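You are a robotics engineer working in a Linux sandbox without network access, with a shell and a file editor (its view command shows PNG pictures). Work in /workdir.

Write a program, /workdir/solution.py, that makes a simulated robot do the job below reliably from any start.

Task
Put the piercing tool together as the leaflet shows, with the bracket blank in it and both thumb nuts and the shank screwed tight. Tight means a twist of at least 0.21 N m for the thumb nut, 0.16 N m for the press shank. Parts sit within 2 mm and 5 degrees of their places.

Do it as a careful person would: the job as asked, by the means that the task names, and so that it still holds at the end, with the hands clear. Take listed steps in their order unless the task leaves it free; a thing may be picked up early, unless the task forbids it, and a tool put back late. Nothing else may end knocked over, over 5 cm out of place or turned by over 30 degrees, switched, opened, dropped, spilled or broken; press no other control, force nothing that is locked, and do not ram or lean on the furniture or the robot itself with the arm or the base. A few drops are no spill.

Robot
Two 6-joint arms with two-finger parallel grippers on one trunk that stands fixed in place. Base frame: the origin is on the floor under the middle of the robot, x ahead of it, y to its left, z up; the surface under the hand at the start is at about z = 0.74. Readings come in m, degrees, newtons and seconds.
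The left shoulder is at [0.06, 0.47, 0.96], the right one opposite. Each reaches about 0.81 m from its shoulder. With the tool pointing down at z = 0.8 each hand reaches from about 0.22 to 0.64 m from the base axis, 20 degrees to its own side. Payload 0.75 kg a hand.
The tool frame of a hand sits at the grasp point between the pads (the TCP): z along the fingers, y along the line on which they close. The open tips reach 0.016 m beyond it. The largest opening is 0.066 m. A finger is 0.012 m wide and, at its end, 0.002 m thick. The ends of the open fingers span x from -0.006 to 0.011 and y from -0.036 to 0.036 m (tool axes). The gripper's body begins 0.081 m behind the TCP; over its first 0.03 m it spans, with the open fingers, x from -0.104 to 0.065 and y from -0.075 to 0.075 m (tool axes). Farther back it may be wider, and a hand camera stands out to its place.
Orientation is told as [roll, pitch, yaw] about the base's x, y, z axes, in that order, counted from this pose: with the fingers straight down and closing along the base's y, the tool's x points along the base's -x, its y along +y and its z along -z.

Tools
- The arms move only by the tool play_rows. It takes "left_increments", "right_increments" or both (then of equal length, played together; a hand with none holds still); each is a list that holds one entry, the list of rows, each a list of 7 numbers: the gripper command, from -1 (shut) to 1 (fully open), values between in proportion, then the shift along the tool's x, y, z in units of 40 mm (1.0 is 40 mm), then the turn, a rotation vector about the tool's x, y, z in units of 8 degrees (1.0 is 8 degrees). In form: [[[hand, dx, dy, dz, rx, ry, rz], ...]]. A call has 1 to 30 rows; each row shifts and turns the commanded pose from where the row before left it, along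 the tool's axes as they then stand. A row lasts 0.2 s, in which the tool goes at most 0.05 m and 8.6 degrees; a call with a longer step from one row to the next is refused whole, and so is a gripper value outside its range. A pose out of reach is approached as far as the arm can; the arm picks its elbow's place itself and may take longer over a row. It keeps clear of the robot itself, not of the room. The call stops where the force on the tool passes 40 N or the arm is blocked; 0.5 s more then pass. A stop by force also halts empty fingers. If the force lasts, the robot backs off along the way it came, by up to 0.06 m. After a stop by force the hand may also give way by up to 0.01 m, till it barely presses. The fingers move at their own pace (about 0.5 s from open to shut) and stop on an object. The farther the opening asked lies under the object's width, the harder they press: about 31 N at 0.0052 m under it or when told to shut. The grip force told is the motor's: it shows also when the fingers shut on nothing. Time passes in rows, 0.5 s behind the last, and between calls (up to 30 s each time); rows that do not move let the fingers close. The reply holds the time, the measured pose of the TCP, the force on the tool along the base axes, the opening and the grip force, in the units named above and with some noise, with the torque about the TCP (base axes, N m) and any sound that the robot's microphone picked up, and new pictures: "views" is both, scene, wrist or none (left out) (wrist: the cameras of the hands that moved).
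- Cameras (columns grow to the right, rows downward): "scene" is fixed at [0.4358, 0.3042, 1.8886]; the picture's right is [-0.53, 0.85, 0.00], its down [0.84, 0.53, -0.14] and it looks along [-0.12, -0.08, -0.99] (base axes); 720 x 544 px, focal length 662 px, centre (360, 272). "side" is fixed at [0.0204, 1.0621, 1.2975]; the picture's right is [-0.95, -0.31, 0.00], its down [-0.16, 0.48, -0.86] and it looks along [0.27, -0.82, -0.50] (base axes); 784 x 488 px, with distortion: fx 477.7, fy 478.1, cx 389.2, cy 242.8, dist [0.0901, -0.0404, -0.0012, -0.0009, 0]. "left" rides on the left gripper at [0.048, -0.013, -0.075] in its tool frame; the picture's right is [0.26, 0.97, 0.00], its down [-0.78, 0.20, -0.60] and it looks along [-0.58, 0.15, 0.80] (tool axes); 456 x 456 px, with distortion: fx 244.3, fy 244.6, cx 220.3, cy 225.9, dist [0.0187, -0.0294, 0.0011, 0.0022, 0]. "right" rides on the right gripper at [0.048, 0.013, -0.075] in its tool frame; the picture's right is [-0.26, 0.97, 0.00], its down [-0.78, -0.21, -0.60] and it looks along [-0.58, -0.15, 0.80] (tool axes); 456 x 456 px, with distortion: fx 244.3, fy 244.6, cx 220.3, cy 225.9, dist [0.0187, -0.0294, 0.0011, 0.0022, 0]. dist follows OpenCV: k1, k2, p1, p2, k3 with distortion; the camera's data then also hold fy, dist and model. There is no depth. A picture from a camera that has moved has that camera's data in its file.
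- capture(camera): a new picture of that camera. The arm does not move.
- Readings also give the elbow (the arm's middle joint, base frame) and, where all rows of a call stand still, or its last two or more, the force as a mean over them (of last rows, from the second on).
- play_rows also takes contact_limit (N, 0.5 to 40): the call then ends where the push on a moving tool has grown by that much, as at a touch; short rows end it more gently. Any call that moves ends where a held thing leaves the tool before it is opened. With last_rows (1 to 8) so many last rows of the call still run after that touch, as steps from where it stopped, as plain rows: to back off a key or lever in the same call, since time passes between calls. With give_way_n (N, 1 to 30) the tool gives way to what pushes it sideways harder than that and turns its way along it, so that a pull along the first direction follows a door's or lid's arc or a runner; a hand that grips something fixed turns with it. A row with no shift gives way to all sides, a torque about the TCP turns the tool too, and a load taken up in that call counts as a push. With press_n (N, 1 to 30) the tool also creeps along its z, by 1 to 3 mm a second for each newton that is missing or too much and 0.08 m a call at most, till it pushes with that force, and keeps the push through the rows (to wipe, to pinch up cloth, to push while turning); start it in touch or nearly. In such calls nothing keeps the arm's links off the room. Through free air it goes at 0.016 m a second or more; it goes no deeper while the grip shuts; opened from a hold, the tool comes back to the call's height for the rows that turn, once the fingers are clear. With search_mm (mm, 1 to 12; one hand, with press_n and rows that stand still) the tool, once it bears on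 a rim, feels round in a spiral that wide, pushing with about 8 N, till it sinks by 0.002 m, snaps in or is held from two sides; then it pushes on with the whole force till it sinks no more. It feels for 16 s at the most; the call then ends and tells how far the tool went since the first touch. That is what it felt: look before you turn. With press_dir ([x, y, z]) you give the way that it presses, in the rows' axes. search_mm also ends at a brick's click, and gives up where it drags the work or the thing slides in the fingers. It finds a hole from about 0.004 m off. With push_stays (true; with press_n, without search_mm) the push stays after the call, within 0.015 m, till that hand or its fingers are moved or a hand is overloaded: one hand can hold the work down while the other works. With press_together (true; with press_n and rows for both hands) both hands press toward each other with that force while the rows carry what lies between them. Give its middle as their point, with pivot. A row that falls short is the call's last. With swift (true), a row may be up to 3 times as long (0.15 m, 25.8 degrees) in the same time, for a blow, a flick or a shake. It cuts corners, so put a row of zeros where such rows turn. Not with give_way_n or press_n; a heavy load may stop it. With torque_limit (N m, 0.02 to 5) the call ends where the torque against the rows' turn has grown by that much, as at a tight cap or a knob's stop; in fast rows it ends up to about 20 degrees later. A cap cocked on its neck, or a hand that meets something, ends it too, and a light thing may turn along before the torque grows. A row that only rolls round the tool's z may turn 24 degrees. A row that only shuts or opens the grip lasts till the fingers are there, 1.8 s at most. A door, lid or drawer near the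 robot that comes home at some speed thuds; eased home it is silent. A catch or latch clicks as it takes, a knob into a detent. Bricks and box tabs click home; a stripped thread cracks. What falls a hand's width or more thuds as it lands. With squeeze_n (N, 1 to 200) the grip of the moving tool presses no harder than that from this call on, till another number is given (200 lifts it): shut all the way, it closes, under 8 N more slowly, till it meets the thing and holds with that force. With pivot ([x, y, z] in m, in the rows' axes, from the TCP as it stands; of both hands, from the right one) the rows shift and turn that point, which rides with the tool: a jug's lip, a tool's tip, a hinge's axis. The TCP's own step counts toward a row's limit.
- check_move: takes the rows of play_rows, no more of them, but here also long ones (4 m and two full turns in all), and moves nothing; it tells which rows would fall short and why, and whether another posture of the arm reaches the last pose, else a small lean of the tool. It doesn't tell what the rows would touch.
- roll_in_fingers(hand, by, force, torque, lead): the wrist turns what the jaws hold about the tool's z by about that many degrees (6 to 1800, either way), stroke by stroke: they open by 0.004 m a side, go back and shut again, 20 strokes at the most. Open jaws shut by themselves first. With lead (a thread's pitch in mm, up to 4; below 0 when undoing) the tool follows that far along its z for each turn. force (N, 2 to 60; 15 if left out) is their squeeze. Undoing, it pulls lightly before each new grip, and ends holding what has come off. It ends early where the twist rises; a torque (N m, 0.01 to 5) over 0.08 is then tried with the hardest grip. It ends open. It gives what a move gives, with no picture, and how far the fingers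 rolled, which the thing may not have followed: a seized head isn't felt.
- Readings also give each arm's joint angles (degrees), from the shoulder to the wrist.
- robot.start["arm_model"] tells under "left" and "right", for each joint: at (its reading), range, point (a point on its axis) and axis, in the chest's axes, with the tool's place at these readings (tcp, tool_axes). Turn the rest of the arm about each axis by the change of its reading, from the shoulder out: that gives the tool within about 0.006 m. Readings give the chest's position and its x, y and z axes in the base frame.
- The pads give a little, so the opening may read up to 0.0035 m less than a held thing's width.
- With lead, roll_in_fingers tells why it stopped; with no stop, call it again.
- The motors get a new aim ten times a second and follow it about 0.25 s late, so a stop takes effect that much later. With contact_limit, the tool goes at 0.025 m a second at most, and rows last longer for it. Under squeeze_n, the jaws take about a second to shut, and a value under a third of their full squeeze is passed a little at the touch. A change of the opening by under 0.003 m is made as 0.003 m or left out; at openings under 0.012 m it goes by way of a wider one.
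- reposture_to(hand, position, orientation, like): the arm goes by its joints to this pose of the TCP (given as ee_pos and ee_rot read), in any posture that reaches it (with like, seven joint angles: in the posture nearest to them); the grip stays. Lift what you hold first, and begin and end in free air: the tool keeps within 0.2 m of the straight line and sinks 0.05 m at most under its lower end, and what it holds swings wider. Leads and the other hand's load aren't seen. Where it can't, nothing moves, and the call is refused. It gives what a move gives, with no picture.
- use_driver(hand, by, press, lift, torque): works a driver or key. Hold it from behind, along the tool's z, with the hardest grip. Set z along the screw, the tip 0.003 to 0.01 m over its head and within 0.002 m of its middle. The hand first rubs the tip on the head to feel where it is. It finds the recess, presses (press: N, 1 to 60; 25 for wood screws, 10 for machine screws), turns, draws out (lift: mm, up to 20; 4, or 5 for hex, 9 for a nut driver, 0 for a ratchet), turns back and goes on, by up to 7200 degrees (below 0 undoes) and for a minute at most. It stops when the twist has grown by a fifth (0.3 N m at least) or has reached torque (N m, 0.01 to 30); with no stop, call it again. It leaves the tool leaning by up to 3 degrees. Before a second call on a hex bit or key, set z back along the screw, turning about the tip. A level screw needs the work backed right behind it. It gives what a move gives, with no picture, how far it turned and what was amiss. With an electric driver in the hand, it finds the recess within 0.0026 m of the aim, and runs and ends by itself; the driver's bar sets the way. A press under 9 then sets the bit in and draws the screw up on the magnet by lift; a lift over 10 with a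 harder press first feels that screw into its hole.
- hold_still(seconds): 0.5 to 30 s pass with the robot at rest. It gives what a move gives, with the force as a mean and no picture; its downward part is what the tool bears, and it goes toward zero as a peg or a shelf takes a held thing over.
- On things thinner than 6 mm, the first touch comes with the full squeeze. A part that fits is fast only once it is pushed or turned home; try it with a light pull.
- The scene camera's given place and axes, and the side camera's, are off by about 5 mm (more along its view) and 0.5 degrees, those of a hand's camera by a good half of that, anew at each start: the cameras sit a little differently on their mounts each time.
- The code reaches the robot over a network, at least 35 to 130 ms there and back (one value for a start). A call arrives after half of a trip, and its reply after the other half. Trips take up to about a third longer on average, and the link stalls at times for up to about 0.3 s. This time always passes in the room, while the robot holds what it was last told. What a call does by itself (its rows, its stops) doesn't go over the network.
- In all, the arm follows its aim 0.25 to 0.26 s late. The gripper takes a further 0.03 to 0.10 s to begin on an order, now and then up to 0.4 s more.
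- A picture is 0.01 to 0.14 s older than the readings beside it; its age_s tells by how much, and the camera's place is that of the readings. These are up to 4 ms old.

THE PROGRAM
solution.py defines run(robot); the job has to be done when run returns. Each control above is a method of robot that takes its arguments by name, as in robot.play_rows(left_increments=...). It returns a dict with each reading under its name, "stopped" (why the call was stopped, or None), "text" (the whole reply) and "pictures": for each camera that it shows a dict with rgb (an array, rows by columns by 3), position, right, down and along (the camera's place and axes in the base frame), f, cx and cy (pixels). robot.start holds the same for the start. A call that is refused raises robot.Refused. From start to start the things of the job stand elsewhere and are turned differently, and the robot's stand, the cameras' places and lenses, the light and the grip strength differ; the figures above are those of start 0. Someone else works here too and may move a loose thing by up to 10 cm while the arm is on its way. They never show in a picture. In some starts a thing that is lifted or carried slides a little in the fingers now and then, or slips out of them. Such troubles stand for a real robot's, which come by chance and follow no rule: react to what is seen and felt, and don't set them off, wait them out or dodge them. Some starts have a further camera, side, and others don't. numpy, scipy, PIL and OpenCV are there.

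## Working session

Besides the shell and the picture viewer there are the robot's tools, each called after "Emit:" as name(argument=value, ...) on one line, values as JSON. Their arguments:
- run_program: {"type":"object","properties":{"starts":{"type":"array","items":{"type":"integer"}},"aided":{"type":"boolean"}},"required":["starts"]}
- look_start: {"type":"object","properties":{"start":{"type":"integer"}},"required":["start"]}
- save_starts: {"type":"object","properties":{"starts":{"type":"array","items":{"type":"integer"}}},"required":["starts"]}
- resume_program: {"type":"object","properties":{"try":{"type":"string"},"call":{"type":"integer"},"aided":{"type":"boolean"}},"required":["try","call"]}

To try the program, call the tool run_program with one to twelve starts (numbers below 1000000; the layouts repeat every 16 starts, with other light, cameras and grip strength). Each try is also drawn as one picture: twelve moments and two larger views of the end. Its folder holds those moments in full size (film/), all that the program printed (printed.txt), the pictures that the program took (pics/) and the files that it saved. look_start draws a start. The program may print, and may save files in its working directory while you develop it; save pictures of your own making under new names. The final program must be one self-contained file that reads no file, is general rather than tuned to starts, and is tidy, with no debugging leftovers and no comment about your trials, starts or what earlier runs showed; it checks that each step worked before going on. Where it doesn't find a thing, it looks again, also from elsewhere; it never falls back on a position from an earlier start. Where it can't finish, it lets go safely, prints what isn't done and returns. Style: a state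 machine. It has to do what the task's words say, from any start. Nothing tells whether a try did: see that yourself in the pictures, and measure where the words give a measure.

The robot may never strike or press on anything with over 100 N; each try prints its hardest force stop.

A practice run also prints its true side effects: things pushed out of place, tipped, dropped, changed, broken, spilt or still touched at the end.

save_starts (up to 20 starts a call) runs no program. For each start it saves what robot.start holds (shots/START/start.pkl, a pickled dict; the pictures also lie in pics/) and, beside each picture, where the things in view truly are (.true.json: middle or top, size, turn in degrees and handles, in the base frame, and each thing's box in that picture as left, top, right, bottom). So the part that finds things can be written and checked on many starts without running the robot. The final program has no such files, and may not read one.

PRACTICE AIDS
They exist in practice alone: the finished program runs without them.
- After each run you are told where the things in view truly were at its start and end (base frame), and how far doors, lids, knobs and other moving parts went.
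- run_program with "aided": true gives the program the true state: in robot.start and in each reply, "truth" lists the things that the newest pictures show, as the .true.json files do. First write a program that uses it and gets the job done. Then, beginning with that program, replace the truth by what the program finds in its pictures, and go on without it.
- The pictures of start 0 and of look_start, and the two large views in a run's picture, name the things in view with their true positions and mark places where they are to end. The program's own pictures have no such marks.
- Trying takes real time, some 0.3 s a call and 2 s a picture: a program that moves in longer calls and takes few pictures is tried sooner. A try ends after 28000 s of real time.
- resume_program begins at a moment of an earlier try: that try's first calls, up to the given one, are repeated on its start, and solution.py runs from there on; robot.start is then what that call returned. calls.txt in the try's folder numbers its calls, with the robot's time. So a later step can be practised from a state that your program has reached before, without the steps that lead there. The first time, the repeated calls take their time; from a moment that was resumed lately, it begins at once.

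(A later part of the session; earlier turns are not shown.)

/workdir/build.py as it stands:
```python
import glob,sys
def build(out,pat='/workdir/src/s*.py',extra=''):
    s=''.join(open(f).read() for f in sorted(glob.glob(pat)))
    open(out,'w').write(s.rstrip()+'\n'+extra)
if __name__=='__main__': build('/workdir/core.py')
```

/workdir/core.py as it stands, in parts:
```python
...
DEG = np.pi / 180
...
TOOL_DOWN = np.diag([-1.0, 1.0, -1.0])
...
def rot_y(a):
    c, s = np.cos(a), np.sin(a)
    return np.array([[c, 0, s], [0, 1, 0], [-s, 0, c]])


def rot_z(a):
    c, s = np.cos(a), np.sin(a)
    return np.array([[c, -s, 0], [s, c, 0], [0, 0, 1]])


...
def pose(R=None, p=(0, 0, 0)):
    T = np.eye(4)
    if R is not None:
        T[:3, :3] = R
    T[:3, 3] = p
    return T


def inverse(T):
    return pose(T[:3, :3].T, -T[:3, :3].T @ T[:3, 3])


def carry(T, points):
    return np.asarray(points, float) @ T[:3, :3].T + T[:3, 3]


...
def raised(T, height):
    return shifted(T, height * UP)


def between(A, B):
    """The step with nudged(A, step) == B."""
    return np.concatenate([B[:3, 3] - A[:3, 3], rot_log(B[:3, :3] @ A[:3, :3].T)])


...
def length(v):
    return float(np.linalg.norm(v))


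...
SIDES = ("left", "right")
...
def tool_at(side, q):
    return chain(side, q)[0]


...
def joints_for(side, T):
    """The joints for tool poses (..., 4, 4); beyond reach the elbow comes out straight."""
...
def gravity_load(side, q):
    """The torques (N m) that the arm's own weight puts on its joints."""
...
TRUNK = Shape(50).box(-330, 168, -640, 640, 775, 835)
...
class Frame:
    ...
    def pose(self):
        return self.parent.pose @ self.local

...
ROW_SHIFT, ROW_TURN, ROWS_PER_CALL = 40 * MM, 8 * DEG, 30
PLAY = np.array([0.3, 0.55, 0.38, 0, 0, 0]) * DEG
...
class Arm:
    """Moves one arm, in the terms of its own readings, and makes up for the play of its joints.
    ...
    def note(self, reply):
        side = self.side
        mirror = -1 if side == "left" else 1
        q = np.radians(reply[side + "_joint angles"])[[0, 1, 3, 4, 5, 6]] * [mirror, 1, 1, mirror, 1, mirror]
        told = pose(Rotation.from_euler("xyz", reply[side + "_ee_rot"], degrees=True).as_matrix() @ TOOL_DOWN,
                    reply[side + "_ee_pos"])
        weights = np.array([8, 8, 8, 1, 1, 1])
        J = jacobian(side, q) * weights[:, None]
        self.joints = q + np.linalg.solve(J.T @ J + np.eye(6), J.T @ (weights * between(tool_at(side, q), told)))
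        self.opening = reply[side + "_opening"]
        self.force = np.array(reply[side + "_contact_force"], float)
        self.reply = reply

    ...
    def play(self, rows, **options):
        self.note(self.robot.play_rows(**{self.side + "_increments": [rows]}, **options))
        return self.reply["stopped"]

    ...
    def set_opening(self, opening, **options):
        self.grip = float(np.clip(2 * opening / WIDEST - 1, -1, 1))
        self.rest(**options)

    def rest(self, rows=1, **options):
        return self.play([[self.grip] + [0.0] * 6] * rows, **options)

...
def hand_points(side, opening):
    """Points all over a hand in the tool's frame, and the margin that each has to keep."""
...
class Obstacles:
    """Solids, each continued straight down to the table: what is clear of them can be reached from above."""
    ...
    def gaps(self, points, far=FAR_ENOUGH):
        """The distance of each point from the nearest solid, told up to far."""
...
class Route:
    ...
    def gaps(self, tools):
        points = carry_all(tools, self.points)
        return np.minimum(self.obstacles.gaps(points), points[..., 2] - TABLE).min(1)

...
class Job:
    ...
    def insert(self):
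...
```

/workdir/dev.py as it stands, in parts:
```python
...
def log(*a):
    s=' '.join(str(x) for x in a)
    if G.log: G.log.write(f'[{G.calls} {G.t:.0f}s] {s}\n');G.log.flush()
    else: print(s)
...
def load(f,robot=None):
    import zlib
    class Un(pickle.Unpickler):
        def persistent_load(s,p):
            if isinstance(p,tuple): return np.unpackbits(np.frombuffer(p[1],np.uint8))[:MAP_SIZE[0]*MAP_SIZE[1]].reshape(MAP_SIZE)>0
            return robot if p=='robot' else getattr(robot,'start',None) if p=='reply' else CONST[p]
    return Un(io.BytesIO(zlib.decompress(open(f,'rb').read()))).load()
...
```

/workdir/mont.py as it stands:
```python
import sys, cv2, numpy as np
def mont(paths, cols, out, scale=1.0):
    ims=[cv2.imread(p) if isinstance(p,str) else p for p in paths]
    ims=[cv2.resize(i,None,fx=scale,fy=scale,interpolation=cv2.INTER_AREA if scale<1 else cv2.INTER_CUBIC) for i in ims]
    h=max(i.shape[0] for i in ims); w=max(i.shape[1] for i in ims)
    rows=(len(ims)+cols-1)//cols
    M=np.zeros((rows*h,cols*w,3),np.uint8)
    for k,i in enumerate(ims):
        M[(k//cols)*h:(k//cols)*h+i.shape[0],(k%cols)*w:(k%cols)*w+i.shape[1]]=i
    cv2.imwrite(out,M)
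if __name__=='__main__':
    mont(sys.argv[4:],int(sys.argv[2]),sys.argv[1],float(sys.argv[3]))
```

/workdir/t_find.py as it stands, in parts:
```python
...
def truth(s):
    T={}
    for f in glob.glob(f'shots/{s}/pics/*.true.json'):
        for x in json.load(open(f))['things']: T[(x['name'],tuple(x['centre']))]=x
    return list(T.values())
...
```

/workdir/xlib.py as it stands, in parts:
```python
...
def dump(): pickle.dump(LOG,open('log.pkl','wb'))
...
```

View /workdir/v/a.png

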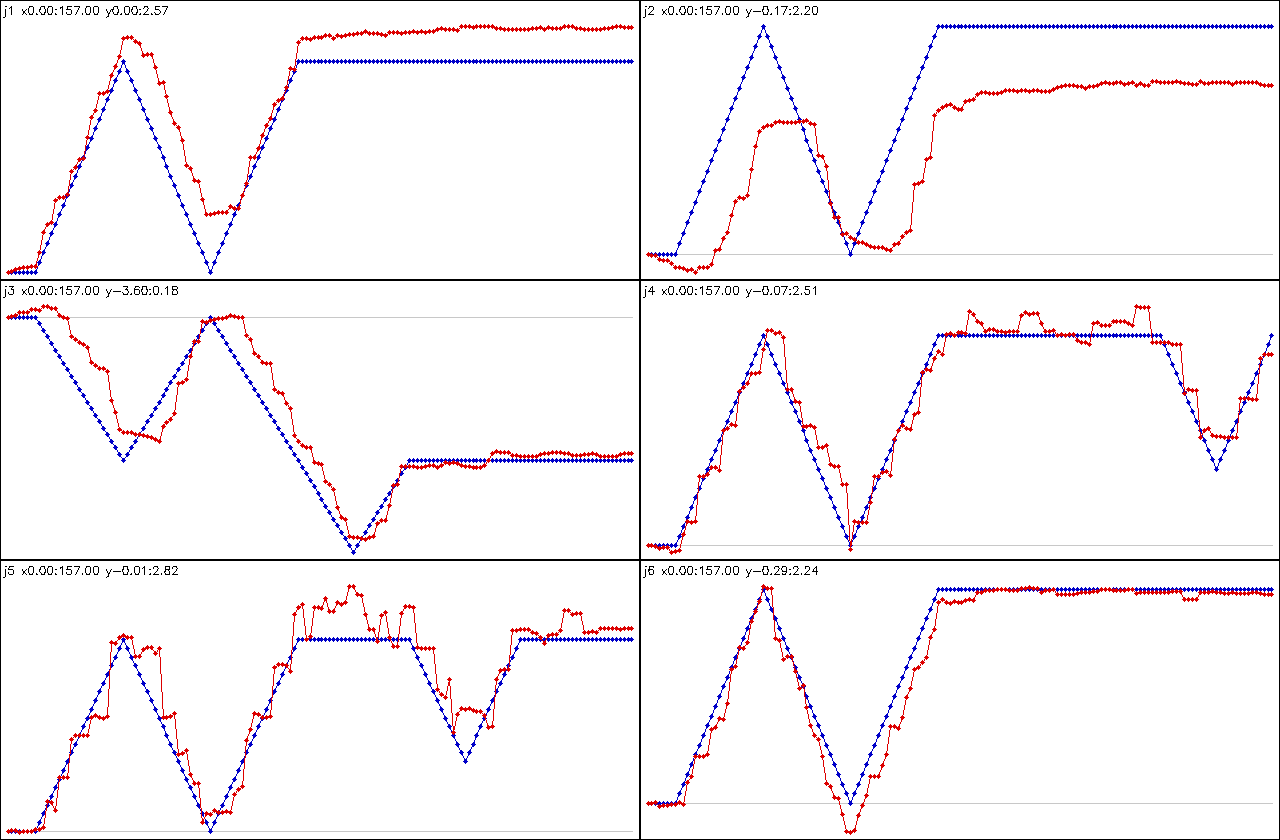

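```bash
cd /workdir && head -c 1200 runs/008_start0/calls.txt; cat > t_c.py <<'E'
import pickle
from dev import *
R=pickle.load(open('runs/008_start0/rec.pkl','rb'))
C={}
for r in R[:40]:
    s=r['side'];q0=r['q0'];
    if s not in C: C[s]=tool_at(s,q0)
    due=np.where(np.abs(r['lead'])>0,r['lead'],0)
    C[s]=C[s]@inverse(tool_at(s,q0+r['l0']))@tool_at(s,r['goal']+np.clip(due,-PLAY,PLAY))
    print(r['call'],s,between(C[s],tool_at(s,r['q']))*U,np.round((r['q']-joints_for(s,C[s]))/DEG,1),np.round((r['q']-r['goal'])/DEG,1),gravity_load(s,r['q'])[1:5])
E
python t_c.py
```

```text
1 3.7 s play_rows
2 10.4 s play_rows
3 11.7 s play_rows
4 11.8 s capture
5 23.0 s play_rows
6 26.7 s play_rows
7 27.5 s play_rows
8 34.9 s play_rows
9 38.3 s play_rows
10 39.1 s play_rows
11 44.7 s play_rows
12 45.5 s play_rows
13 52.5 s play_rows
14 54.8 s play_rows
15 60.7 s play_rows
16 61.5 s play_rows
17 67.8 s play_rows
18 68.6 s play_rows
19 75.6 s play_rows
20 77.9 s play_rows
21 78.7 s play_rows
22 85.0 s play_rows
23 85.1 s capture
24 93.3 s play_rows
25 94.1 s play_rows
26 100.2 s play_rows
27 105.5 s play_rows
28 106.3 s play_rows
29 111.9 s play_rows
30 112.0 s capture
31 113.5 s play_rows
32 119.7 s play_rows
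33 120.5 s play_rows
34 121.9 s play_rows
35 122.9 s play_rows
36 123.8 s play_rows
37 125.6 s play_rows
38 126.5 s play_rows
39 127.7 s play_rows
40 129.3 s play_rows
41 130.1 s play_rows
42 137.2 s play_rows
43 139.0 s play_rows
44 139.9 s play_rows
45 141.0 s play_rows
46 141.9 s play_rows
47 142.7 s play_rows
48 143.7 s play_rows
49 144.5 s play_rows
50 147.2 s play_rows
51 148.0 s play_rows
52 148.9 s play_rows
53 149.9 s play_rows
54 150.8 s play_rows
55 151.6 s play_rows
56 152.5 s play_rows
57 153.3 s play_rows
58 154.5 s play_rows
59 155.3 s play_rows
601 left [ 2.3  0.9 -5.3 -1.  -0.8 -0.4] [ 0.1  0.9  0.3 -0.8 -0.2  0.5] [ 0.4  0.4  0.6 -0.8 -0.2  0.5] [2.6 3.5 0.  0.1]
3 right [  0.9  -0.8 -14.2   2.5  -0.6   0. ] [-0.3  2.1  1.   0.6 -0.6 -0.4] [-0.6  1.6  1.4  0.6 -0.6 -0.4] [ 2.7  3.5 -0.   0.1]
6 right [ 0.6 -3.   2.4  0.3  0.1 -0.4] [-0.2 -0.9  1.3  0.  -0.4  0.5] [ 0.5  0.5  3.  -0.1 -0.9  0.8] [8.5 3.6 0.2 0.1]
9 right [-4.   0.4  2.9  0.  -0.1  0.7] [ 0.3 -0.6  0.6  0.   0.  -0.4] [-0.1  0.6 -1.3 -0.2  1.  -0.3] [ 8.9  3.6 -0.1  0.2]
11 right [ 1.  -2.4 -7.8 -0.8  0.8 -0.6] [-0.2  0.7 -0.1  0.2  0.4  0.4] [ 0.1  0.7 -0.5  0.   0.6  0.9] [8.6 3.7 0.  0.4]
14 right [  1.   -0.2 -13.8   2.1  -0.6   0.2] [-0.3  1.7  1.2  0.6 -0.9 -0.5] [-0.2  2.1  2.2  1.3 -1.7 -0.5] [2.7 3.5 0.  0. ]
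15 left [-0.7  4.6 -1.6  1.   0.   0.2] [ 0.1 -0.2  0.7  0.6  0.3 -0.2] [-0.1  0.8  1.   0.6  0.2 -0.1] [ 6.4  3.5 -0.1  0. ]
17 left [-1.5  1.5 -2.5  0.9  0.   0.4] [-0.3  0.1  0.3  0.7  0.2 -0.7] [ 0.2  0.4 -0.3 -0.1  0.  -0.5] [ 6.7  3.4  0.1 -0.1]
20 left [ 4.2  1.7  0.2  0.4 -0.7 -0.2] [ 0.2  0.2 -0.4  0.8 -0.   0.2] [-0.2  0.1  0.1  0.2 -0.3  1. ] [ 6.6  3.3 -0.1 -0.1]
22 left [ 4.2  1.9 -6.9 -1.  -1.  -0.2] [-0.2  1.2  0.4 -0.9 -0.5  0.1] [ 1.5  1.   1.4 -1.  -0.4  1. ] [2.6 3.5 0.  0.1]
24 right [-2.8  0.1 -6.6  1.   1.  -0.6] [-0.4 -0.   1.3  1.2 -0.5  0.2] [ 0.2  1.   0.8 -0.5  0.1  0.4] [ 8.3  3.5 -0.   0. ]
26 right [ -0.9  -1.5 -13.3   2.1  -0.6   0.2] [-0.6  1.9  1.   0.5 -0.8 -0.9] [-1.4  1.4  0.1  1.5 -0.5 -1.7] [ 2.7  3.5 -0.   0.1]
27 left [ 0.2 -0.9 -1.3 -0.6  0.5  0.4] [ 0.1  0.7 -1.1 -0.5  1.  -0.3] [-0.4  0.5  0.7  0.5  0.3 -0.4] [8.6 3.5 0.1 0. ]
29 left [ 3.1  1.  -6.5 -1.4 -1.  -0.9] [ 0.1  1.2  0.2 -1.  -0.1  1.1] [ 1.6  0.7  0.6 -1.6 -0.7  2.3] [2.6 3.5 0.  0.1]
32 left [ 7.3  0.4  2.9 -0.3 -1.   0.5] [ 0.7 -0.2 -0.7  0.4 -0.1 -0.1] [ 1.4  1.3  0.1  1.4  0.1 -0.5] [3.6 2.  0.  0. ]
35 left [ 7.1  0.7  3.8  0.  -1.   0.2] [ 0.6 -0.5 -0.7  0.9  0.3 -0.4] [-0.1 -0.5 -0.   0.4  0.5 -0.2] [3.7 1.8 0.  0. ]
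36 left [ 6.  -1.4  2.9  0.2 -0.9 -0.5] [-0.1 -0.2 -0.8  1.2  0.3 -0.6] [-0.1  0.  -0.1  0.5  0.2 -0.3] [3.8 1.8 0.  0. ]
37 left [ 5.5 -1.5  3.3  0.1 -0.9 -0.6] [-0.1 -0.4 -0.6  1.2  0.3 -0.6] [-0.1 -0.2  0.1  0.   0.1  0. ] [3.9 1.5 0.  0. ]
40 left [-4.2  6.3 -7.   1.2  1.   0.2] [ 0.3  1.2  0.6  1.  -0.4 -0.7] [ 0.   0.3  0.5  0.1 -0.5 -0.3] [3.6 1.9 0.  0. ]
43 left [ 4.1  3.3 -5.2  1.  -0.3  0.2] [ 0.3  0.9 -0.5  1.2 -0.  -0.7] [-0.2  0.9 -0.1  0.6  0.1 -0.5] [ 6.8  2.7 -0.  -0. ]
45 left [ -0.9   4.  -16.5   1.9   0.9  -0.2] [-0.1  2.4 -0.5  1.1  0.1 -0.5] [ 0.2  0.3 -0.  -0.1  0.2  0.2] [ 6.8  2.7 -0.  -0. ]
46 left [  0.3   8.9 -19.5   1.9   1.4   0.3] [ 0.7  2.5 -0.1  0.6 -0.1  0. ] [ 0.2  0.3  0.  -0.6 -0.1  0.7] [ 6.8  2.7 -0.  -0. ]
47 left [  0.4   9.3 -20.4   2.    1.5   0. ] [ 0.7  2.6 -0.1  0.6 -0.1  0.4] [ 0.2  0.3  0.  -0.3 -0.   0.6] [ 6.8  2.7 -0.  -0. ]
48 left [ -0.3   9.  -19.6   2.1   1.5   0. ] [ 0.6  2.5 -0.1  0.7  0.1  0.1] [-0.   0.   0.  -0.   0.2  0.1] [ 6.8  2.7 -0.  -0. ]
50 left [-0.8  6.2 -5.7  1.1  0.2 -0.3] [ 0.2  0.4  0.6  0.8 -0.1  0.1] [-0.  -0.9  0.5  0.1 -0.   0.1] [ 6.8  2.6 -0.  -0. ]
51 left [ -9.6  13.  -24.9   2.9   2.3  -0.4] [ 0.1  2.3  1.5  0.7 -0.1  0.1] [ 0.1 -0.1  0.7 -0.  -0.   0. ] [ 6.8  2.6 -0.  -0. ]
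53 left [ -4.8  13.  -13.4   2.2   1.1   0.1] [ 0.4  0.8  1.5  1.1 -0.  -0.4] [-0.2 -0.4  0.4  0.3  0.  -0.5] [ 6.8  2.7 -0.  -0. ]
54 left [ -7.6   8.9 -11.6   2.2   0.9  -0.4] [-0.3  0.6  1.4  1.3  0.1 -0.7] [-0.2 -0.3  0.1  0.3  0.1 -0.5] [ 6.8  2.7 -0.  -0. ]
55 left [ -6.6   9.5 -10.1   1.8   1.1  -0.2] [ 0.1  0.5  1.4  0.8  0.2 -0.2] [ 0.2 -0.3  0.  -0.4  0.2  0.3] [ 6.8  2.7 -0.  -0. ]
56 left [-0.8 10.  -7.9  1.2  0.7  0.4] [ 0.7  0.5  1.   0.5 -0.  -0. ] [ 0.1 -0.2 -0.  -0.4 -0.2  0.3] [ 6.8  2.7 -0.  -0. ]
58 left [ 1.4  7.9 -6.1  0.9  0.3  0.2] [ 0.7  0.5  0.6  0.5 -0.2  0.1] [ 0.  -0.1 -0.1 -0.2 -0.1  0.3] [ 6.8  2.7 -0.  -0. ]
59 left [-1.3  9.8 -8.6  1.5  0.8  0.1] [0.6 0.6 0.8 0.7 0.1 0.1] [-0.1  0.1 -0.1  0.1  0.2  0.1] [ 6.8  2.7 -0.  -0. ]
60 left [-2.7  5.4 -5.8  1.4  0.5 -0.5] [-0.   0.5  0.4  1.   0.4 -0.2] [-0.  -0.1 -0.1  0.3  0.4 -0.2] [ 6.8  2.6 -0.  -0. ]
61 left [-3.9  9.5 -9.7  2.1  1.1 -0.3] [ 0.2  0.8  0.6  1.1  0.7 -0.2] [-0.1 -0.3 -0.2  0.4  0.7 -0.3] [ 6.8  2.6 -0.  -0. ]
62 left [-3.6  9.9 -6.9  2.1  1.2 -0.1] [ 0.3  0.5  0.5  1.1  1.3 -0.4] [ 0.1 -0.3 -0.1  0.   0.5 -0.1] [ 6.8  2.6 -0.  -0. ]
64 left [ -7.5  13.7 -17.1   3.1   2.1  -0.2] [ 0.3  1.5  1.1  1.1  1.  -0.2] [ 0.   0.3  0.3 -0.  -0.   0.2] [ 6.8  2.7 -0.  -0. ]
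65 left [ -3.4  11.8 -15.5   3.    2.1   0.7] [ 0.4  1.5  0.6  0.9  1.4 -0.7] [ 0.   0.   0.  -0.1  0.2 -0.6] [ 6.9  3.1 -0.1  0.1]
67 left [ 3.9  2.4 10.8  0.2  0.2 -0.2] [-1.   0.1 -2.1  0.2  1.9 -0.9] [-0.4  1.8  0.6 -1.2 -0.4  0. ] [2.7 3.5 0.  0.1]
70 left [ 1.4  7.9  5.8  1.3  0.3 -0.1] [ 0.7 -0.7 -0.4  1.7  1.9 -0.7] [ 0.1  0.5  0.8  1.1  0.  -0.2] [ 5.6  2.4 -0.   0. ]
73 left [-1.5  7.3  3.   1.6  0.9 -0.3] [ 0.3 -0.4 -0.3  2.1  1.9 -1.2] [ 0.2  0.2 -0.1  0.1 -0.  -0.1] [ 5.7  2.2 -0.   0. ]
```

```bash
cd /workdir && cat > solution.py <<'E'
import sys; sys.path.insert(0,'/workdir')
from core import *
import pickle
LOG=[]
def down(p,yaw=0,pitch=0): return pose(rot_z(yaw*DEG)@rot_y(pitch*DEG)@TOOL_DOWN,p)
def run(robot):
  for side,g in (('left',1),('right',-1)):
    a=Arm(robot,side);C=[None]
    def rep(T,tag):
        o=robot.reposture_to(hand=side,position=list(map(float,T[:3,3])),orientation=list(map(float,Rotation.from_matrix(T[:3,:3]@TOOL_DOWN).as_euler('xyz',degrees=True))),like=a.reply[side+'_joint angles'])
        a.note(o);C[0]=T;note(tag,joints_for(side,T))
    def note(tag,q0): LOG.append(dict(tag=tag,side=side,aim=joints_for(side,C[0]),from_=q0,q=a.joints,text=a.reply['text'],f=a.force,t=a.reply['t']))
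    def go(T,tag,pace=.03,**k):
        q0,q1=joints_for(side,C[0]),joints_for(side,T);s=between(C[0],T)
        n=int(max(length(s[:3])/pace,np.abs(q1-q0).max()/(6*DEG),length(s[3:])/(6*DEG)))+1
        rows=[];A=C[0]
        for i in range(n):
            B=tool_at(side,q0+(q1-q0)*(i+1)/n);s=between(A,B)
            rows.append([a.grip,*map(float,s[:3]@A[:3,:3]/ROW_SHIFT),*map(float,s[3:]@A[:3,:3]/ROW_TURN)]);A=B
        for i in range(0,n,30): st=a.play(rows[i:i+30],**k)
        C[0]=T;note(tag,q0);return st
    T=tool_at(side,a.joints);rep(T,'rep0')
    rng=np.random.default_rng(3)
    for r,yaw,z in ((.2,-30,1.0),(.32,-50,1.0),(.45,-40,.98),(.55,-45,.98),(.3,60,1.0)):
        T=down([.06+r*np.cos(yaw*DEG),g*(.47+r*np.sin(yaw*DEG)),z],g*yaw);go(T,'far');q=joints_for(side,T)
        for s in (1,-1,1,-1):
            go(tool_at(side,q+s*DEG*1.3*np.array([1,1,-1,1,1,1])),'near',pace=.006)
    P=down([.06,g*.72,1.04],g*90);go(P,'park');rep(P,'rep');go(raised(P,.02),'up');go(P,'park')
    if side=='left':
        T=down([.22,.55,.84],30);go(raised(T,.1),'far');a.set_opening(0.);go(T,'ref',pace=.01)
        go(raised(T,-.07),'ref2',pace=.01)
        for k in range(2):
            st=go(raised(T,-.095),'touch',pace=.0015,contact_limit=6);a.rest(3);note('still',a.joints)
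            go(raised(T,-.04),'up',pace=.01);go(raised(T,-.07),'ref2',pace=.01)
        go(raised(T,.15),'far');go(P,'park')
  pickle.dump(LOG,open('log.pkl','wb'))
E
python build.py; python - <<'E'
import json,glob
for s in range(16):
    T=json.load(open(glob.glob(f'/workdir/shots/{s}/pics/*scene*.true.json')[0]))
    T=T if isinstance(T,list) else T.get('things',T)
    import numpy as np
    d=min(np.hypot(*(np.array(t.get('middle',t.get('top')))[:2]-[.22,.55])) for t in T)
    print(s,round(d,3),end='; ')
E
```

```text
Traceback (most recent call last):
  File "<stdin>", line 6, in <module>
  File "<stdin>", line 6, in <genexpr>
IndexError: too many indices for array: array is 0-dimensional, but 1 were indexed
```

```bash
cd /workdir && ls shots/0/pics; head -c 600 shots/0/pics/*scene*.true.json; cat t_find.py | head -30
```

```text
000_left.json
000_left.png
000_left.true.json
000_right.json
000_right.png
000_right.true.json
000_scene.json
000_scene.png
000_scene.true.json
000_side.json
000_side.png
000_side.true.json
{"time_s": 0.0, "things": [{"name": "die plate", "centre": [0.278, 0.358, 0.759], "size": [0.128, 0.044, 0.038], "yaw": -97.0, "tilt": 0, "foot_top_z": [0.74, 0.777], "box": [395, 273, 460, 329]}, {"name": "bracket blank", "centre": [0.284, 0.63, 0.75], "size": [0.106, 0.033, 0.02], "yaw": 57.0, "tilt": 0, "foot_top_z": [0.74, 0.76], "box": [552, 361, 585, 424]}, {"name": "punch plate", "centre": [0.507, 0.517, 0.745], "size": [0.2, 0.04, 0.01], "yaw": 135.0, "tilt": 0, "foot_top_z": [0.74, 0.75], "box": [381, 444, 502, 495]}, {"name": "top plate", "centre": [0.487, -0.025, 0.753], "size": [0.import build; build.build('core.py')
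from core import *
import pickle,sys,json,glob,time
from mont import mont
class R: pass
def truth(s):
    T={}
    for f in glob.glob(f'shots/{s}/pics/*.true.json'):
        for x in json.load(open(f))['things']: T[(x['name'],tuple(x['centre']))]=x
    return list(T.values())
def draw(V,finds):
    a=(V.matter*V.known*200+~V.known*60).astype(np.uint8);a=np.dstack([a]*3)
    for f in finds:
        c=cv2.findContours(V.silhouette(f.kind.shape,f.pose).astype(np.uint8),cv2.RETR_EXTERNAL,cv2.CHAIN_APPROX_NONE)[0];cv2.drawContours(a,c,-1,(0,0,255),1)
    a=np.ascontiguousarray(a[::-1,::-1])
    for f in finds:
        r,c=np.array(MAP_SIZE)-(np.array(f.place[:2])-MAP_CORNER)/CELL;cv2.putText(a,f.kind.name.split()[-1][:3]+f.kind.name[:1]+str(f.kind.rests.index(f.rest)),(int(c)+6,int(r)-6),0,.4,(0,255,0),1)
    return a[70:450,100:780]
if __name__=='__main__':
  I=[]
  for s in map(int,sys.argv[1:]):
    d=pickle.load(open(f'shots/{s}/start.pkl','rb'));P=Picture(d['pictures']['scene']);r=R();r.start=d;t0=time.process_time()
    sc=[(TRUNK,np.eye(4),8*MM)]+[(arm_shape(h,Arm(r,h).joints),np.eye(4),8*MM) for h in SIDES]
    V=TableView(P,P.told_pose,sc);F=V.search(KINDS,V.known);T=truth(s);out=[];used=set()
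    for f in F:
        c=carry(f.pose,f.kind.shape.middle);k=min(range(len(T)),key=lambda i:length(c[:2]-T[i]['centre'][:2]));e=length(c[:2]-T[k]['centre'][:2])
        if f.kind in(BASE,BLOCK,LEAFLET): out.append(f'{f.kind.name[:6]}({f.place[0]:.3f},{f.place[1]:.3f},{f.place[2]/DEG:.0f})');continue
        if 'plate' in f.kind.name and f.kind is not DIE_PLATE: out.append(f"{T[k]['name'][:3]}:{V.lightness(f.kind.shape,f.pose):.2f}");used.add(k);continue
        if e>.03 or T[k]['name']!=f.kind.name or f.kind.rests.index(f.rest)!=(f.kind in(PUNCH,SHANK)): out.append(f"!{f.kind.name}/{f.kind.rests.index(f.rest)}~{T[k]['name']}:{e*1e3:.0f}:{f.likeness:.2f}")
        used.add(k)
```

```bash
cd /workdir && python - <<'E'
from t_find import truth
import numpy as np
for s in range(16):
    T=truth(s)
    print(s,round(min(np.hypot(*(np.array(t['centre'])[:2]-[.22,.55]))-max(t['size'][:2])/2 for t in T),3),end='; ')
E
```

```text
0 0.049; 1 0.057; 2 0.278; 3 0.099; 4 0.067; 5 0.156; 6 0.135; 7 0.088; 8 0.088; 9 0.103; 10 -0.006; 11 0.073; 12 0.043; 13 0.017; 14 0.106; 15 0.043; 
```

Emit:
run_program(starts=[2,5])

```text
start 2: the program ran to its end; ended at 127 s after 74 calls; force stops 0; side effects: none; picture: runs/009_start2/film.png
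truly, at the start (base frame, m): die plate middle [0.396, 0.257, 0.759], turned -103.0 degrees; bracket blank middle [0.517, 0.356, 0.75], turned -88.0 degrees; punch plate middle [0.704, 0.329, 0.745], turned 135.0 degrees; top plate middle [0.598, -0.355, 0.753], turned -25.0 degrees; die bush middle [0.616, -0.102, 0.747], turned 147.0 degrees; brass spacer middle [0.362, 0.002, 0.75], turned 46.0 degrees; die spring middle [0.525, 0.209, 0.759], turned -124.0 degrees; piercing punch middle [0.412, 0.052, 0.745], turned 74.0 degrees; die bush middle [0.352, 0.078, 0.747], turned -61.0 degrees; brass spacer middle [0.633, 0.214, 0.75], turned 27.0 degrees; die spring middle [0.618, 0.116, 0.759], turned -122.0 degrees; piercing punch middle [0.392, -0.176, 0.745], turned 103.0 degrees; thumb nut middle [0.444, -0.29, 0.747], turned -12.0 degrees; thumb nut middle [0.45, 0.121, 0.747], turned -177.0 degrees; press shank middle [0.396, -0.093, 0.753], turned 56.0 degrees
truly, at the end (base frame, m): die plate middle [0.396, 0.257, 0.759], turned -103.0 degrees; bracket blank middle [0.517, 0.356, 0.75], turned -88.0 degrees; punch plate middle [0.704, 0.329, 0.745], turned 135.0 degrees; top plate middle [0.598, -0.355, 0.753], turned -25.0 degrees; die bush middle [0.616, -0.102, 0.747], turned 147.0 degrees; brass spacer middle [0.362, 0.002, 0.75], turned 46.0 degrees; die spring middle [0.525, 0.209, 0.759], turned -124.0 degrees; piercing punch middle [0.412, 0.052, 0.745], turned 74.0 degrees; die bush middle [0.352, 0.078, 0.747], turned -61.0 degrees; brass spacer middle [0.633, 0.214, 0.75], turned 27.0 degrees; die spring middle [0.618, 0.116, 0.759], turned -122.0 degrees; piercing punch middle [0.392, -0.176, 0.745], turned 103.0 degrees; thumb nut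 middle [0.444, -0.29, 0.747], turned -12.0 degrees; thumb nut middle [0.45, 0.121, 0.747], turned -177.0 degrees; press shank middle [0.396, -0.093, 0.753], turned 56.0 degrees

start 5: the program ran to its end; ended at 126 s after 74 calls; force stops 0; side effects: none; picture: runs/009_start5/film.png
truly, at the start (base frame, m): die plate middle [0.394, 0.415, 0.759], turned -179.0 degrees; bracket blank middle [0.449, 0.646, 0.75], turned -106.0 degrees; punch plate middle [0.587, 0.437, 0.745], turned -91.0 degrees; top plate middle [0.579, -0.225, 0.753], turned 102.0 degrees; die bush middle [0.306, 0.199, 0.747], turned 28.0 degrees; brass spacer middle [0.575, 0.232, 0.75], turned -73.0 degrees; die spring middle [0.402, 0.251, 0.759], turned 43.0 degrees; piercing punch middle [0.577, 0.139, 0.745], turned -141.0 degrees; die bush middle [0.457, 0.315, 0.747], turned -17.0 degrees; brass spacer middle [0.495, 0.411, 0.75], turned 127.0 degrees; die spring middle [0.511, 0.345, 0.759], turned -114.0 degrees; piercing punch middle [0.374, 0.032, 0.745], turned 17.0 degrees; thumb nut middle [0.378, -0.128, 0.747], turned 144.0 degrees; thumb nut middle [0.485, -0.255, 0.747], turned -152.0 degrees; press shank middle [0.408, -0.287, 0.753], turned 12.0 degrees; leaflet middle [0.714, 0.155, 0.883], turned -90.0 degrees
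truly, at the end (base frame, m): die plate middle [0.394, 0.415, 0.759], turned -179.0 degrees; bracket blank middle [0.449, 0.646, 0.75], turned -106.0 degrees; punch plate middle [0.587, 0.437, 0.745], turned -91.0 degrees; top plate middle [0.579, -0.225, 0.753], turned 102.0 degrees; die bush middle [0.306, 0.199, 0.747], turned 28.0 degrees; brass spacer middle [0.575, 0.232, 0.75], turned -73.0 degrees; die spring middle [0.402, 0.251, 0.759], turned 43.0 degrees; piercing punch middle [0.577, 0.139, 0.745], turned -141.0 degrees; die bush middle [0.457, 0.315, 0.747], turned -17.0 degrees; brass spacer middle [0.495, 0.411, 0.75], turned 127.0 degrees; die spring middle [0.511, 0.345, 0.759], turned -114.0 degrees; piercing punch middle [0.374, 0.032, 0.745], turned 17.0 degrees; thumb nut middle [0.378, -0.128, 0.747], turned 144.0 degrees; thumb nut middle [0.485, -0.255, 0.747], turned -152.0 degrees; press shank middle [0.408, -0.287, 0.753], turned 12.0 degrees
```

```bash
cd /workdir && cat > t_c.py <<'E'
import pickle
from dev import *
np.set_printoptions(precision=2)
for s in (2,5):
  D=pickle.load(open(f'runs/009_start{s}/log.pkl','rb'))
  for side in SIDES:
    L=[d for d in D if d['side']==side];print(s,side)
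    for i,d in enumerate(L):
        e=(d['q']-d['aim'])/DEG
        if d['tag']=='near': continue
        if d['tag']=='far' and L[i+1]['tag']=='near':
            E=np.array([(x['q']-x['aim'])/DEG for x in L[i+1:i+5]])
            print('  far',e,'bias',E.mean(0),'play',((E[1::2]-E[::2]).mean(0)/2*[1,1,-1,1,1,1])[:3],'g',gravity_load(side,d['q'])[1:3])
        elif s==2 or side=='left': print(' ',d['tag'],e,np.round(between(tool_at(side,d['aim']),tool_at(side,d['q']))*U,1)[:3],round(tool_at(side,d['q'])[2,3]*1e3-740,1),d['f'],d['t'],[l[:30] for l in d['text'].split('\n') if 'stop' in l])
E
python t_c.py
```

```text
2 left
  rep0 [-0.01  0.45  0.03  0.01  0.13 -0.  ] [ 0.1 -0.2 -3.2] 314.2 [-0.4  0.1  0.1] 0.8 []
  far [-0.02  0.37  0.14  0.08  0.36 -0.42] bias [ 0.21  0.27  0.54 -0.11  0.18  0.17] play [0.26 0.52 0.57] g [1.61 3.49]
  far [ 0.38 -0.17  1.4  -0.13  0.   -0.05] bias [ 0.11  0.77  0.5  -0.1   0.14  0.05] play [0.27 0.66 0.67] g [3.96 3.44]
  far [-0.13  0.54  1.11 -0.26 -0.26  0.01] bias [ 0.03  1.03  0.63 -0.08  0.03 -0.15] play [0.27 0.68 0.52] g [6.6  3.48]
  far [ 0.27  0.66  1.02 -0.01 -0.03 -0.41] bias [ 0.01  1.3   0.72 -0.1  -0.02  0.03] play [0.26 0.8  0.37] g [8.63 3.5 ]
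  far [-0.07  1.15 -0.42  0.11  0.45  0.3 ] bias [ 0.13  0.75  0.32 -0.    0.21  0.04] play [0.27 0.44 0.48] g [3.71 3.44]
  park [ 0.19  1.16  0.34 -0.22 -0.55  0.25] [-0.1  2.1 -6.8] 293.2 [0.2 2.7 0.4] 45.5 []
  rep [ 0.2   1.02  0.36 -0.19  0.12  0.31] [-0.2 -0.5 -6.3] 293.7 [-0.7  1.2 -0.5] 46.3 []
  up [ 0.13  1.07  0.49 -0.2   0.19  0.17] [ 0.1 -0.6 -7.2] 312.8 [-1.1 -0.4 -2.7] 47.1 []
  park [ 0.13  0.94 -0.72 -0.2   0.72  0.17] [ 0.1  1.6 -0.4] 299.6 [-0.9  1.1  0.4] 48.0 []
  far [ 0.6   0.94 -0.29 -0.16  0.03  0.6 ] [ 0.4  1.7 -1.5] 198.5 [1.9 0.7 0.4] 50.8 []
  ref [ 0.33  0.29 -0.02 -0.33 -0.14  0.51] [-0.1  0.3 -0.8] 99.2 [-0.1  0.   1.7] 54.6 []
  ref2 [ 0.25 -0.82 -0.32 -0.7   1.19  0.92] [1.1 0.5 3.1] 33.1 [ 1.  -0.2  0.5] 56.6 []
  touch [ 0.24 -6.33 -0.14 -0.81  6.53  1.02] [ 1.   0.4 20. ] 25.0 [0.6 1.1 1.9] 60.6 []
  still [ 0.24 -6.32 -0.13 -0.81  6.57  1.02] [ 0.8  0.3 20. ] 25.0 [ 0.5 -0.2  1.7] 61.8 []
  up [-0.28 -5.1  -0.45  0.26  6.9  -0.58] [-6.1 -3.4 17.1] 77.1 [-0.4  0.4 -1.6] 63.6 []
  ref2 [-0.58 -6.29 -0.54  0.11  6.91 -0.67] [ 0.9 -1.4 20.7] 50.7 [-0.2  1.4  1.2] 64.9 []
  touch [-0.42 -6.57 -0.1   0.18  6.76 -0.48] [ 1.2 -0.7 20.7] 25.7 [ 1.4 -0.2  1.4] 68.9 []
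  still [-0.42 -6.58 -0.06  0.18  6.73 -0.48] [ 1.  -0.8 20.7] 25.7 [ 0.5 -0.1  1.3] 70.1 []
  up [-0.26 -4.74 -0.38  0.27  6.46 -0.67] [-6.1 -3.3 15.8] 75.8 [ 0.3 -0.2 -2.9] 72.0 []
  ref2 [-0.36 -6.54 -0.53  0.12  7.17 -0.57] [ 0.3 -0.9 21.5] 51.5 [-0.1  0.6  1.4] 73.2 []
  far [-0.57 -0.   -2.56  0.19  4.03 -0.58] [-2.2 -2.3 13.3] 263.3 [-0.5  1.2 -2.2] 76.0 []
  park [-0.49 -0.61 -2.48 -0.02  4.05 -0.35] [ 2.2 -5.8 15.6] 315.6 [ 1.  -2.8 -2.3] 78.8 []
2 right
  rep0 [ 0.1   0.32  0.11 -0.18 -0.11  0.06] [-0.   0.2 -3.1] 256.2 [0.4 1.3 1.8] 79.7 []
  far [ 0.18  1.13 -0.81 -0.08  0.44  0.25] bias [ 0.04  0.4   0.37 -0.05  0.21  0.04] play [0.25 0.34 0.55] g [1.69 3.49]
  far [ 0.24 -0.    1.11 -0.17  0.18  0.44] bias [ 0.03  0.71  0.48  0.05  0.1  -0.06] play [0.21 0.57 0.54] g [3.98 3.44]
  far [ 0.31  0.52  0.82 -0.34  0.27 -0.07] bias [-0.06  1.21  0.4  -0.04  0.1  -0.07] play [0.23 0.78 0.67] g [6.6  3.48]
  far [-0.44  0.74  0.43 -0.01  0.38 -0.27] bias [ 0.05  1.27  0.72 -0.09 -0.24  0.01] play [0.2  0.81 0.25] g [8.63 3.5 ]
  far [ 0.39  1.45 -0.44 -0.2   0.46  0.02] bias [ 0.09  0.91  0.19 -0.02  0.25  0.06] play [0.26 0.56 0.59] g [3.74 3.44]
  park [ 0.01  0.55  0.45 -0.27 -0.25 -0.53] [-0.9  0.1 -4.7] 295.3 [ 0.2 -2.8  1.3] 124.3 []
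  rep [ 0.02  0.52  0.44 -0.29 -0.08 -0.28] [-0.9  0.7 -4.5] 295.5 [-1.3 -0.4  0.5] 125.1 []
  up [-0.06  0.65  1.32 -0.23 -0.4  -0.28] [-1.1  2.3 -9.7] 310.3 [ 0.2  1.2 -1.5] 125.9 []
  park [-0.01  0.5  -0.08 -0.25  0.15 -0.29] [-0.9 -0.5 -1.8] 298.2 [-0.7 -2.2  1.6] 126.8 []
5 left
  rep0 [0.01 0.26 0.09 0.05 0.13 0.01] [-0.1  0.3 -2. ] 338.9 [ 1.  -0.2  0.7] 0.8 []
  far [ 0.49  0.51  0.16  0.09  0.17 -0.11] bias [ 0.09  0.22  0.54 -0.07  0.16  0.1 ] play [0.33 0.32 0.41] g [1.62 3.48]
  far [-0.1  -0.38  1.45 -0.02  0.15 -0.55] bias [-0.05  0.63  0.59 -0.03  0.05  0.05] play [0.34 0.6  0.5 ] g [3.94 3.44]
  far [-0.34  0.36  0.96  0.1   0.03 -0.33] bias [0.03 1.11 0.41 0.05 0.13 0.15] play [0.23 0.76 0.56] g [6.59 3.48]
  far [ 0.4   0.74  0.49  0.09  0.16 -0.14] bias [ 0.05  1.15  0.94  0.11 -0.22  0.03] play [0.24 1.06 0.73] g [8.63 3.5 ]
  far [-0.46  1.13  0.21  0.09  0.03 -0.14] bias [ 0.05  0.66  0.54  0.03 -0.    0.13] play [0.24 0.47 0.46] g [3.7  3.43]
  park [-0.64  0.86 -0.04  0.01  0.14 -0.52] [ 2.7  0.9 -3.5] 296.5 [-0.1  1.8  0.3] 44.5 []
  rep [-0.26  0.7   0.16  0.    0.03 -0.13] [ 1.1  0.2 -3.9] 296.1 [-0.1  1.4  1.3] 45.2 []
  up [-0.21  0.87  0.74 -0.03  0.08 -0.06] [ 1.  -1.5 -7.6] 312.4 [ 0.9  0.  -1.7] 46.0 []
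  park [-0.2   0.73 -0.47 -0.02  0.42 -0.05] [ 0.9  1.4 -0.7] 299.3 [1.2 0.  1.3] 46.8 []
  far [0.84 0.48 0.07 0.08 0.24 0.52] [-2.5  1.9 -1.8] 198.2 [1.6 1.6 0.7] 49.6 []
  ref [ 0.53 -0.2   0.05 -0.01  0.34  0.63] [-1.7  0.9  0.5] 100.5 [0.3 0.7 1.5] 53.5 []
  ref2 [ 0.29 -1.22 -0.35  0.13  1.73  0.25] [0.3 1.3 4.4] 34.4 [-0.1  0.7  2.5] 55.4 []
  touch [ 0.26 -5.95 -0.2   0.09  6.59  0.11] [-0.3  0.8 18.9] 23.9 [-0.6  0.3  2.4] 59.5 []
  still [ 0.24 -5.95 -0.19  0.08  6.59  0.1 ] [-0.4  0.8 18.9] 23.9 [0.3 0.8 1.5] 60.6 []
  up [ 0.16 -4.26 -0.57 -0.01  6.28  0.1 ] [-5.5 -2.3 14.9] 74.9 [ 0.3  0.3 -3.1] 62.4 []
  ref2 [ 0.2  -5.78 -0.71  0.09  6.72  0.02] [ 0.3  1.  19.5] 49.5 [0.4 0.6 1.3] 63.6 []
  touch [ 0.23 -6.49 -0.31  0.26  6.97 -0.09] [ 0.9  1.6 20.8] 25.8 [0.8 0.5 1.4] 67.6 []
  still [ 0.23 -6.46 -0.3   0.26  6.99 -0.09] [ 0.7  1.5 20.7] 25.7 [1.  0.2 1.5] 68.8 []
  up [ 0.17 -4.86 -0.64 -0.    6.96  0.21] [-5.9 -2.4 16.9] 76.9 [ 0.4 -0.1 -2.5] 70.5 []
  ref2 [ 0.15 -6.21 -0.7   0.09  7.19  0.1 ] [-0.1  0.6 20.8] 50.8 [ 0.1 -0.1  0.8] 71.7 []
  far [-0.16  0.15 -2.6  -0.02  4.02 -0.01] [-2.2 -1.7 13.1] 263.1 [ 0.2 -0.9 -1.5] 74.5 []
  park [-0.48  0.17 -3.24 -0.01  4.36 -0.24] [ 2.1 -2.9 16.3] 316.3 [ 0.8 -2.7 -1.8] 77.3 []
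5 right
  far [ 0.61  0.98 -0.46  0.11  0.35  0.6 ] bias [ 0.15  0.41  0.44 -0.03  0.19  0.19] play [0.29 0.39 0.62] g [1.67 3.49]
  far [-0.3   0.47  0.75 -0.1   0.35 -0.09] bias [ 0.04  0.81  0.39 -0.13  0.1   0.21] play [0.32 0.43 0.55] g [4.03 3.43]
  far [ 0.05  0.5   0.8  -0.11  0.24 -0.67] bias [-0.11  1.11  0.42  0.01  0.09 -0.16] play [0.31 0.65 0.54] g [6.6  3.48]
  far [-0.44  0.64  0.96  0.01 -0.08 -0.37] bias [-0.05  1.57  0.23 -0.02  0.28 -0.1 ] play [0.3  1.   0.78] g [8.63 3.5 ]
  far [ 0.24  1.39 -0.14 -0.19  0.12 -0.21] bias [-0.01  0.75  0.4  -0.04  0.1  -0.16] play [0.4  0.51 0.65] g [3.73 3.43]
```

```bash
cd /workdir && python - <<'E'
import pickle
from dev import *
D=pickle.load(open('runs/009_start2/log.pkl','rb'))
for d in D:
    ex=[l for l in d['text'].split('\n') if not l.startswith(('t:','left_','right_','chest','left joints','right joints')) and l.strip()]
    if ex and d['side']=='left': print(d['tag'],ex)
d=[d for d in D if d['tag']=='touch'][0];T=tool_at('left',d['q'])
P,m=hand_points('left',0.);W=carry(T,P);g=Obstacles([(TRUNK,np.eye(4),0)]).gaps(W[None].astype(np.float32))[0]
print(g.min()*1e3,P[g.argmin()]*1e3,W[g.argmin()]*1e3)
E
```

```text
ref2 ["left hand out of reach, approached as far as the arm can: row 7 (row 7: the arm would meet the robot's body; short by 0.004 m and 0.0 degrees)"]
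-1.8367767 [ 65.  -3. -68.] [166.2 515.6 833.1]
```

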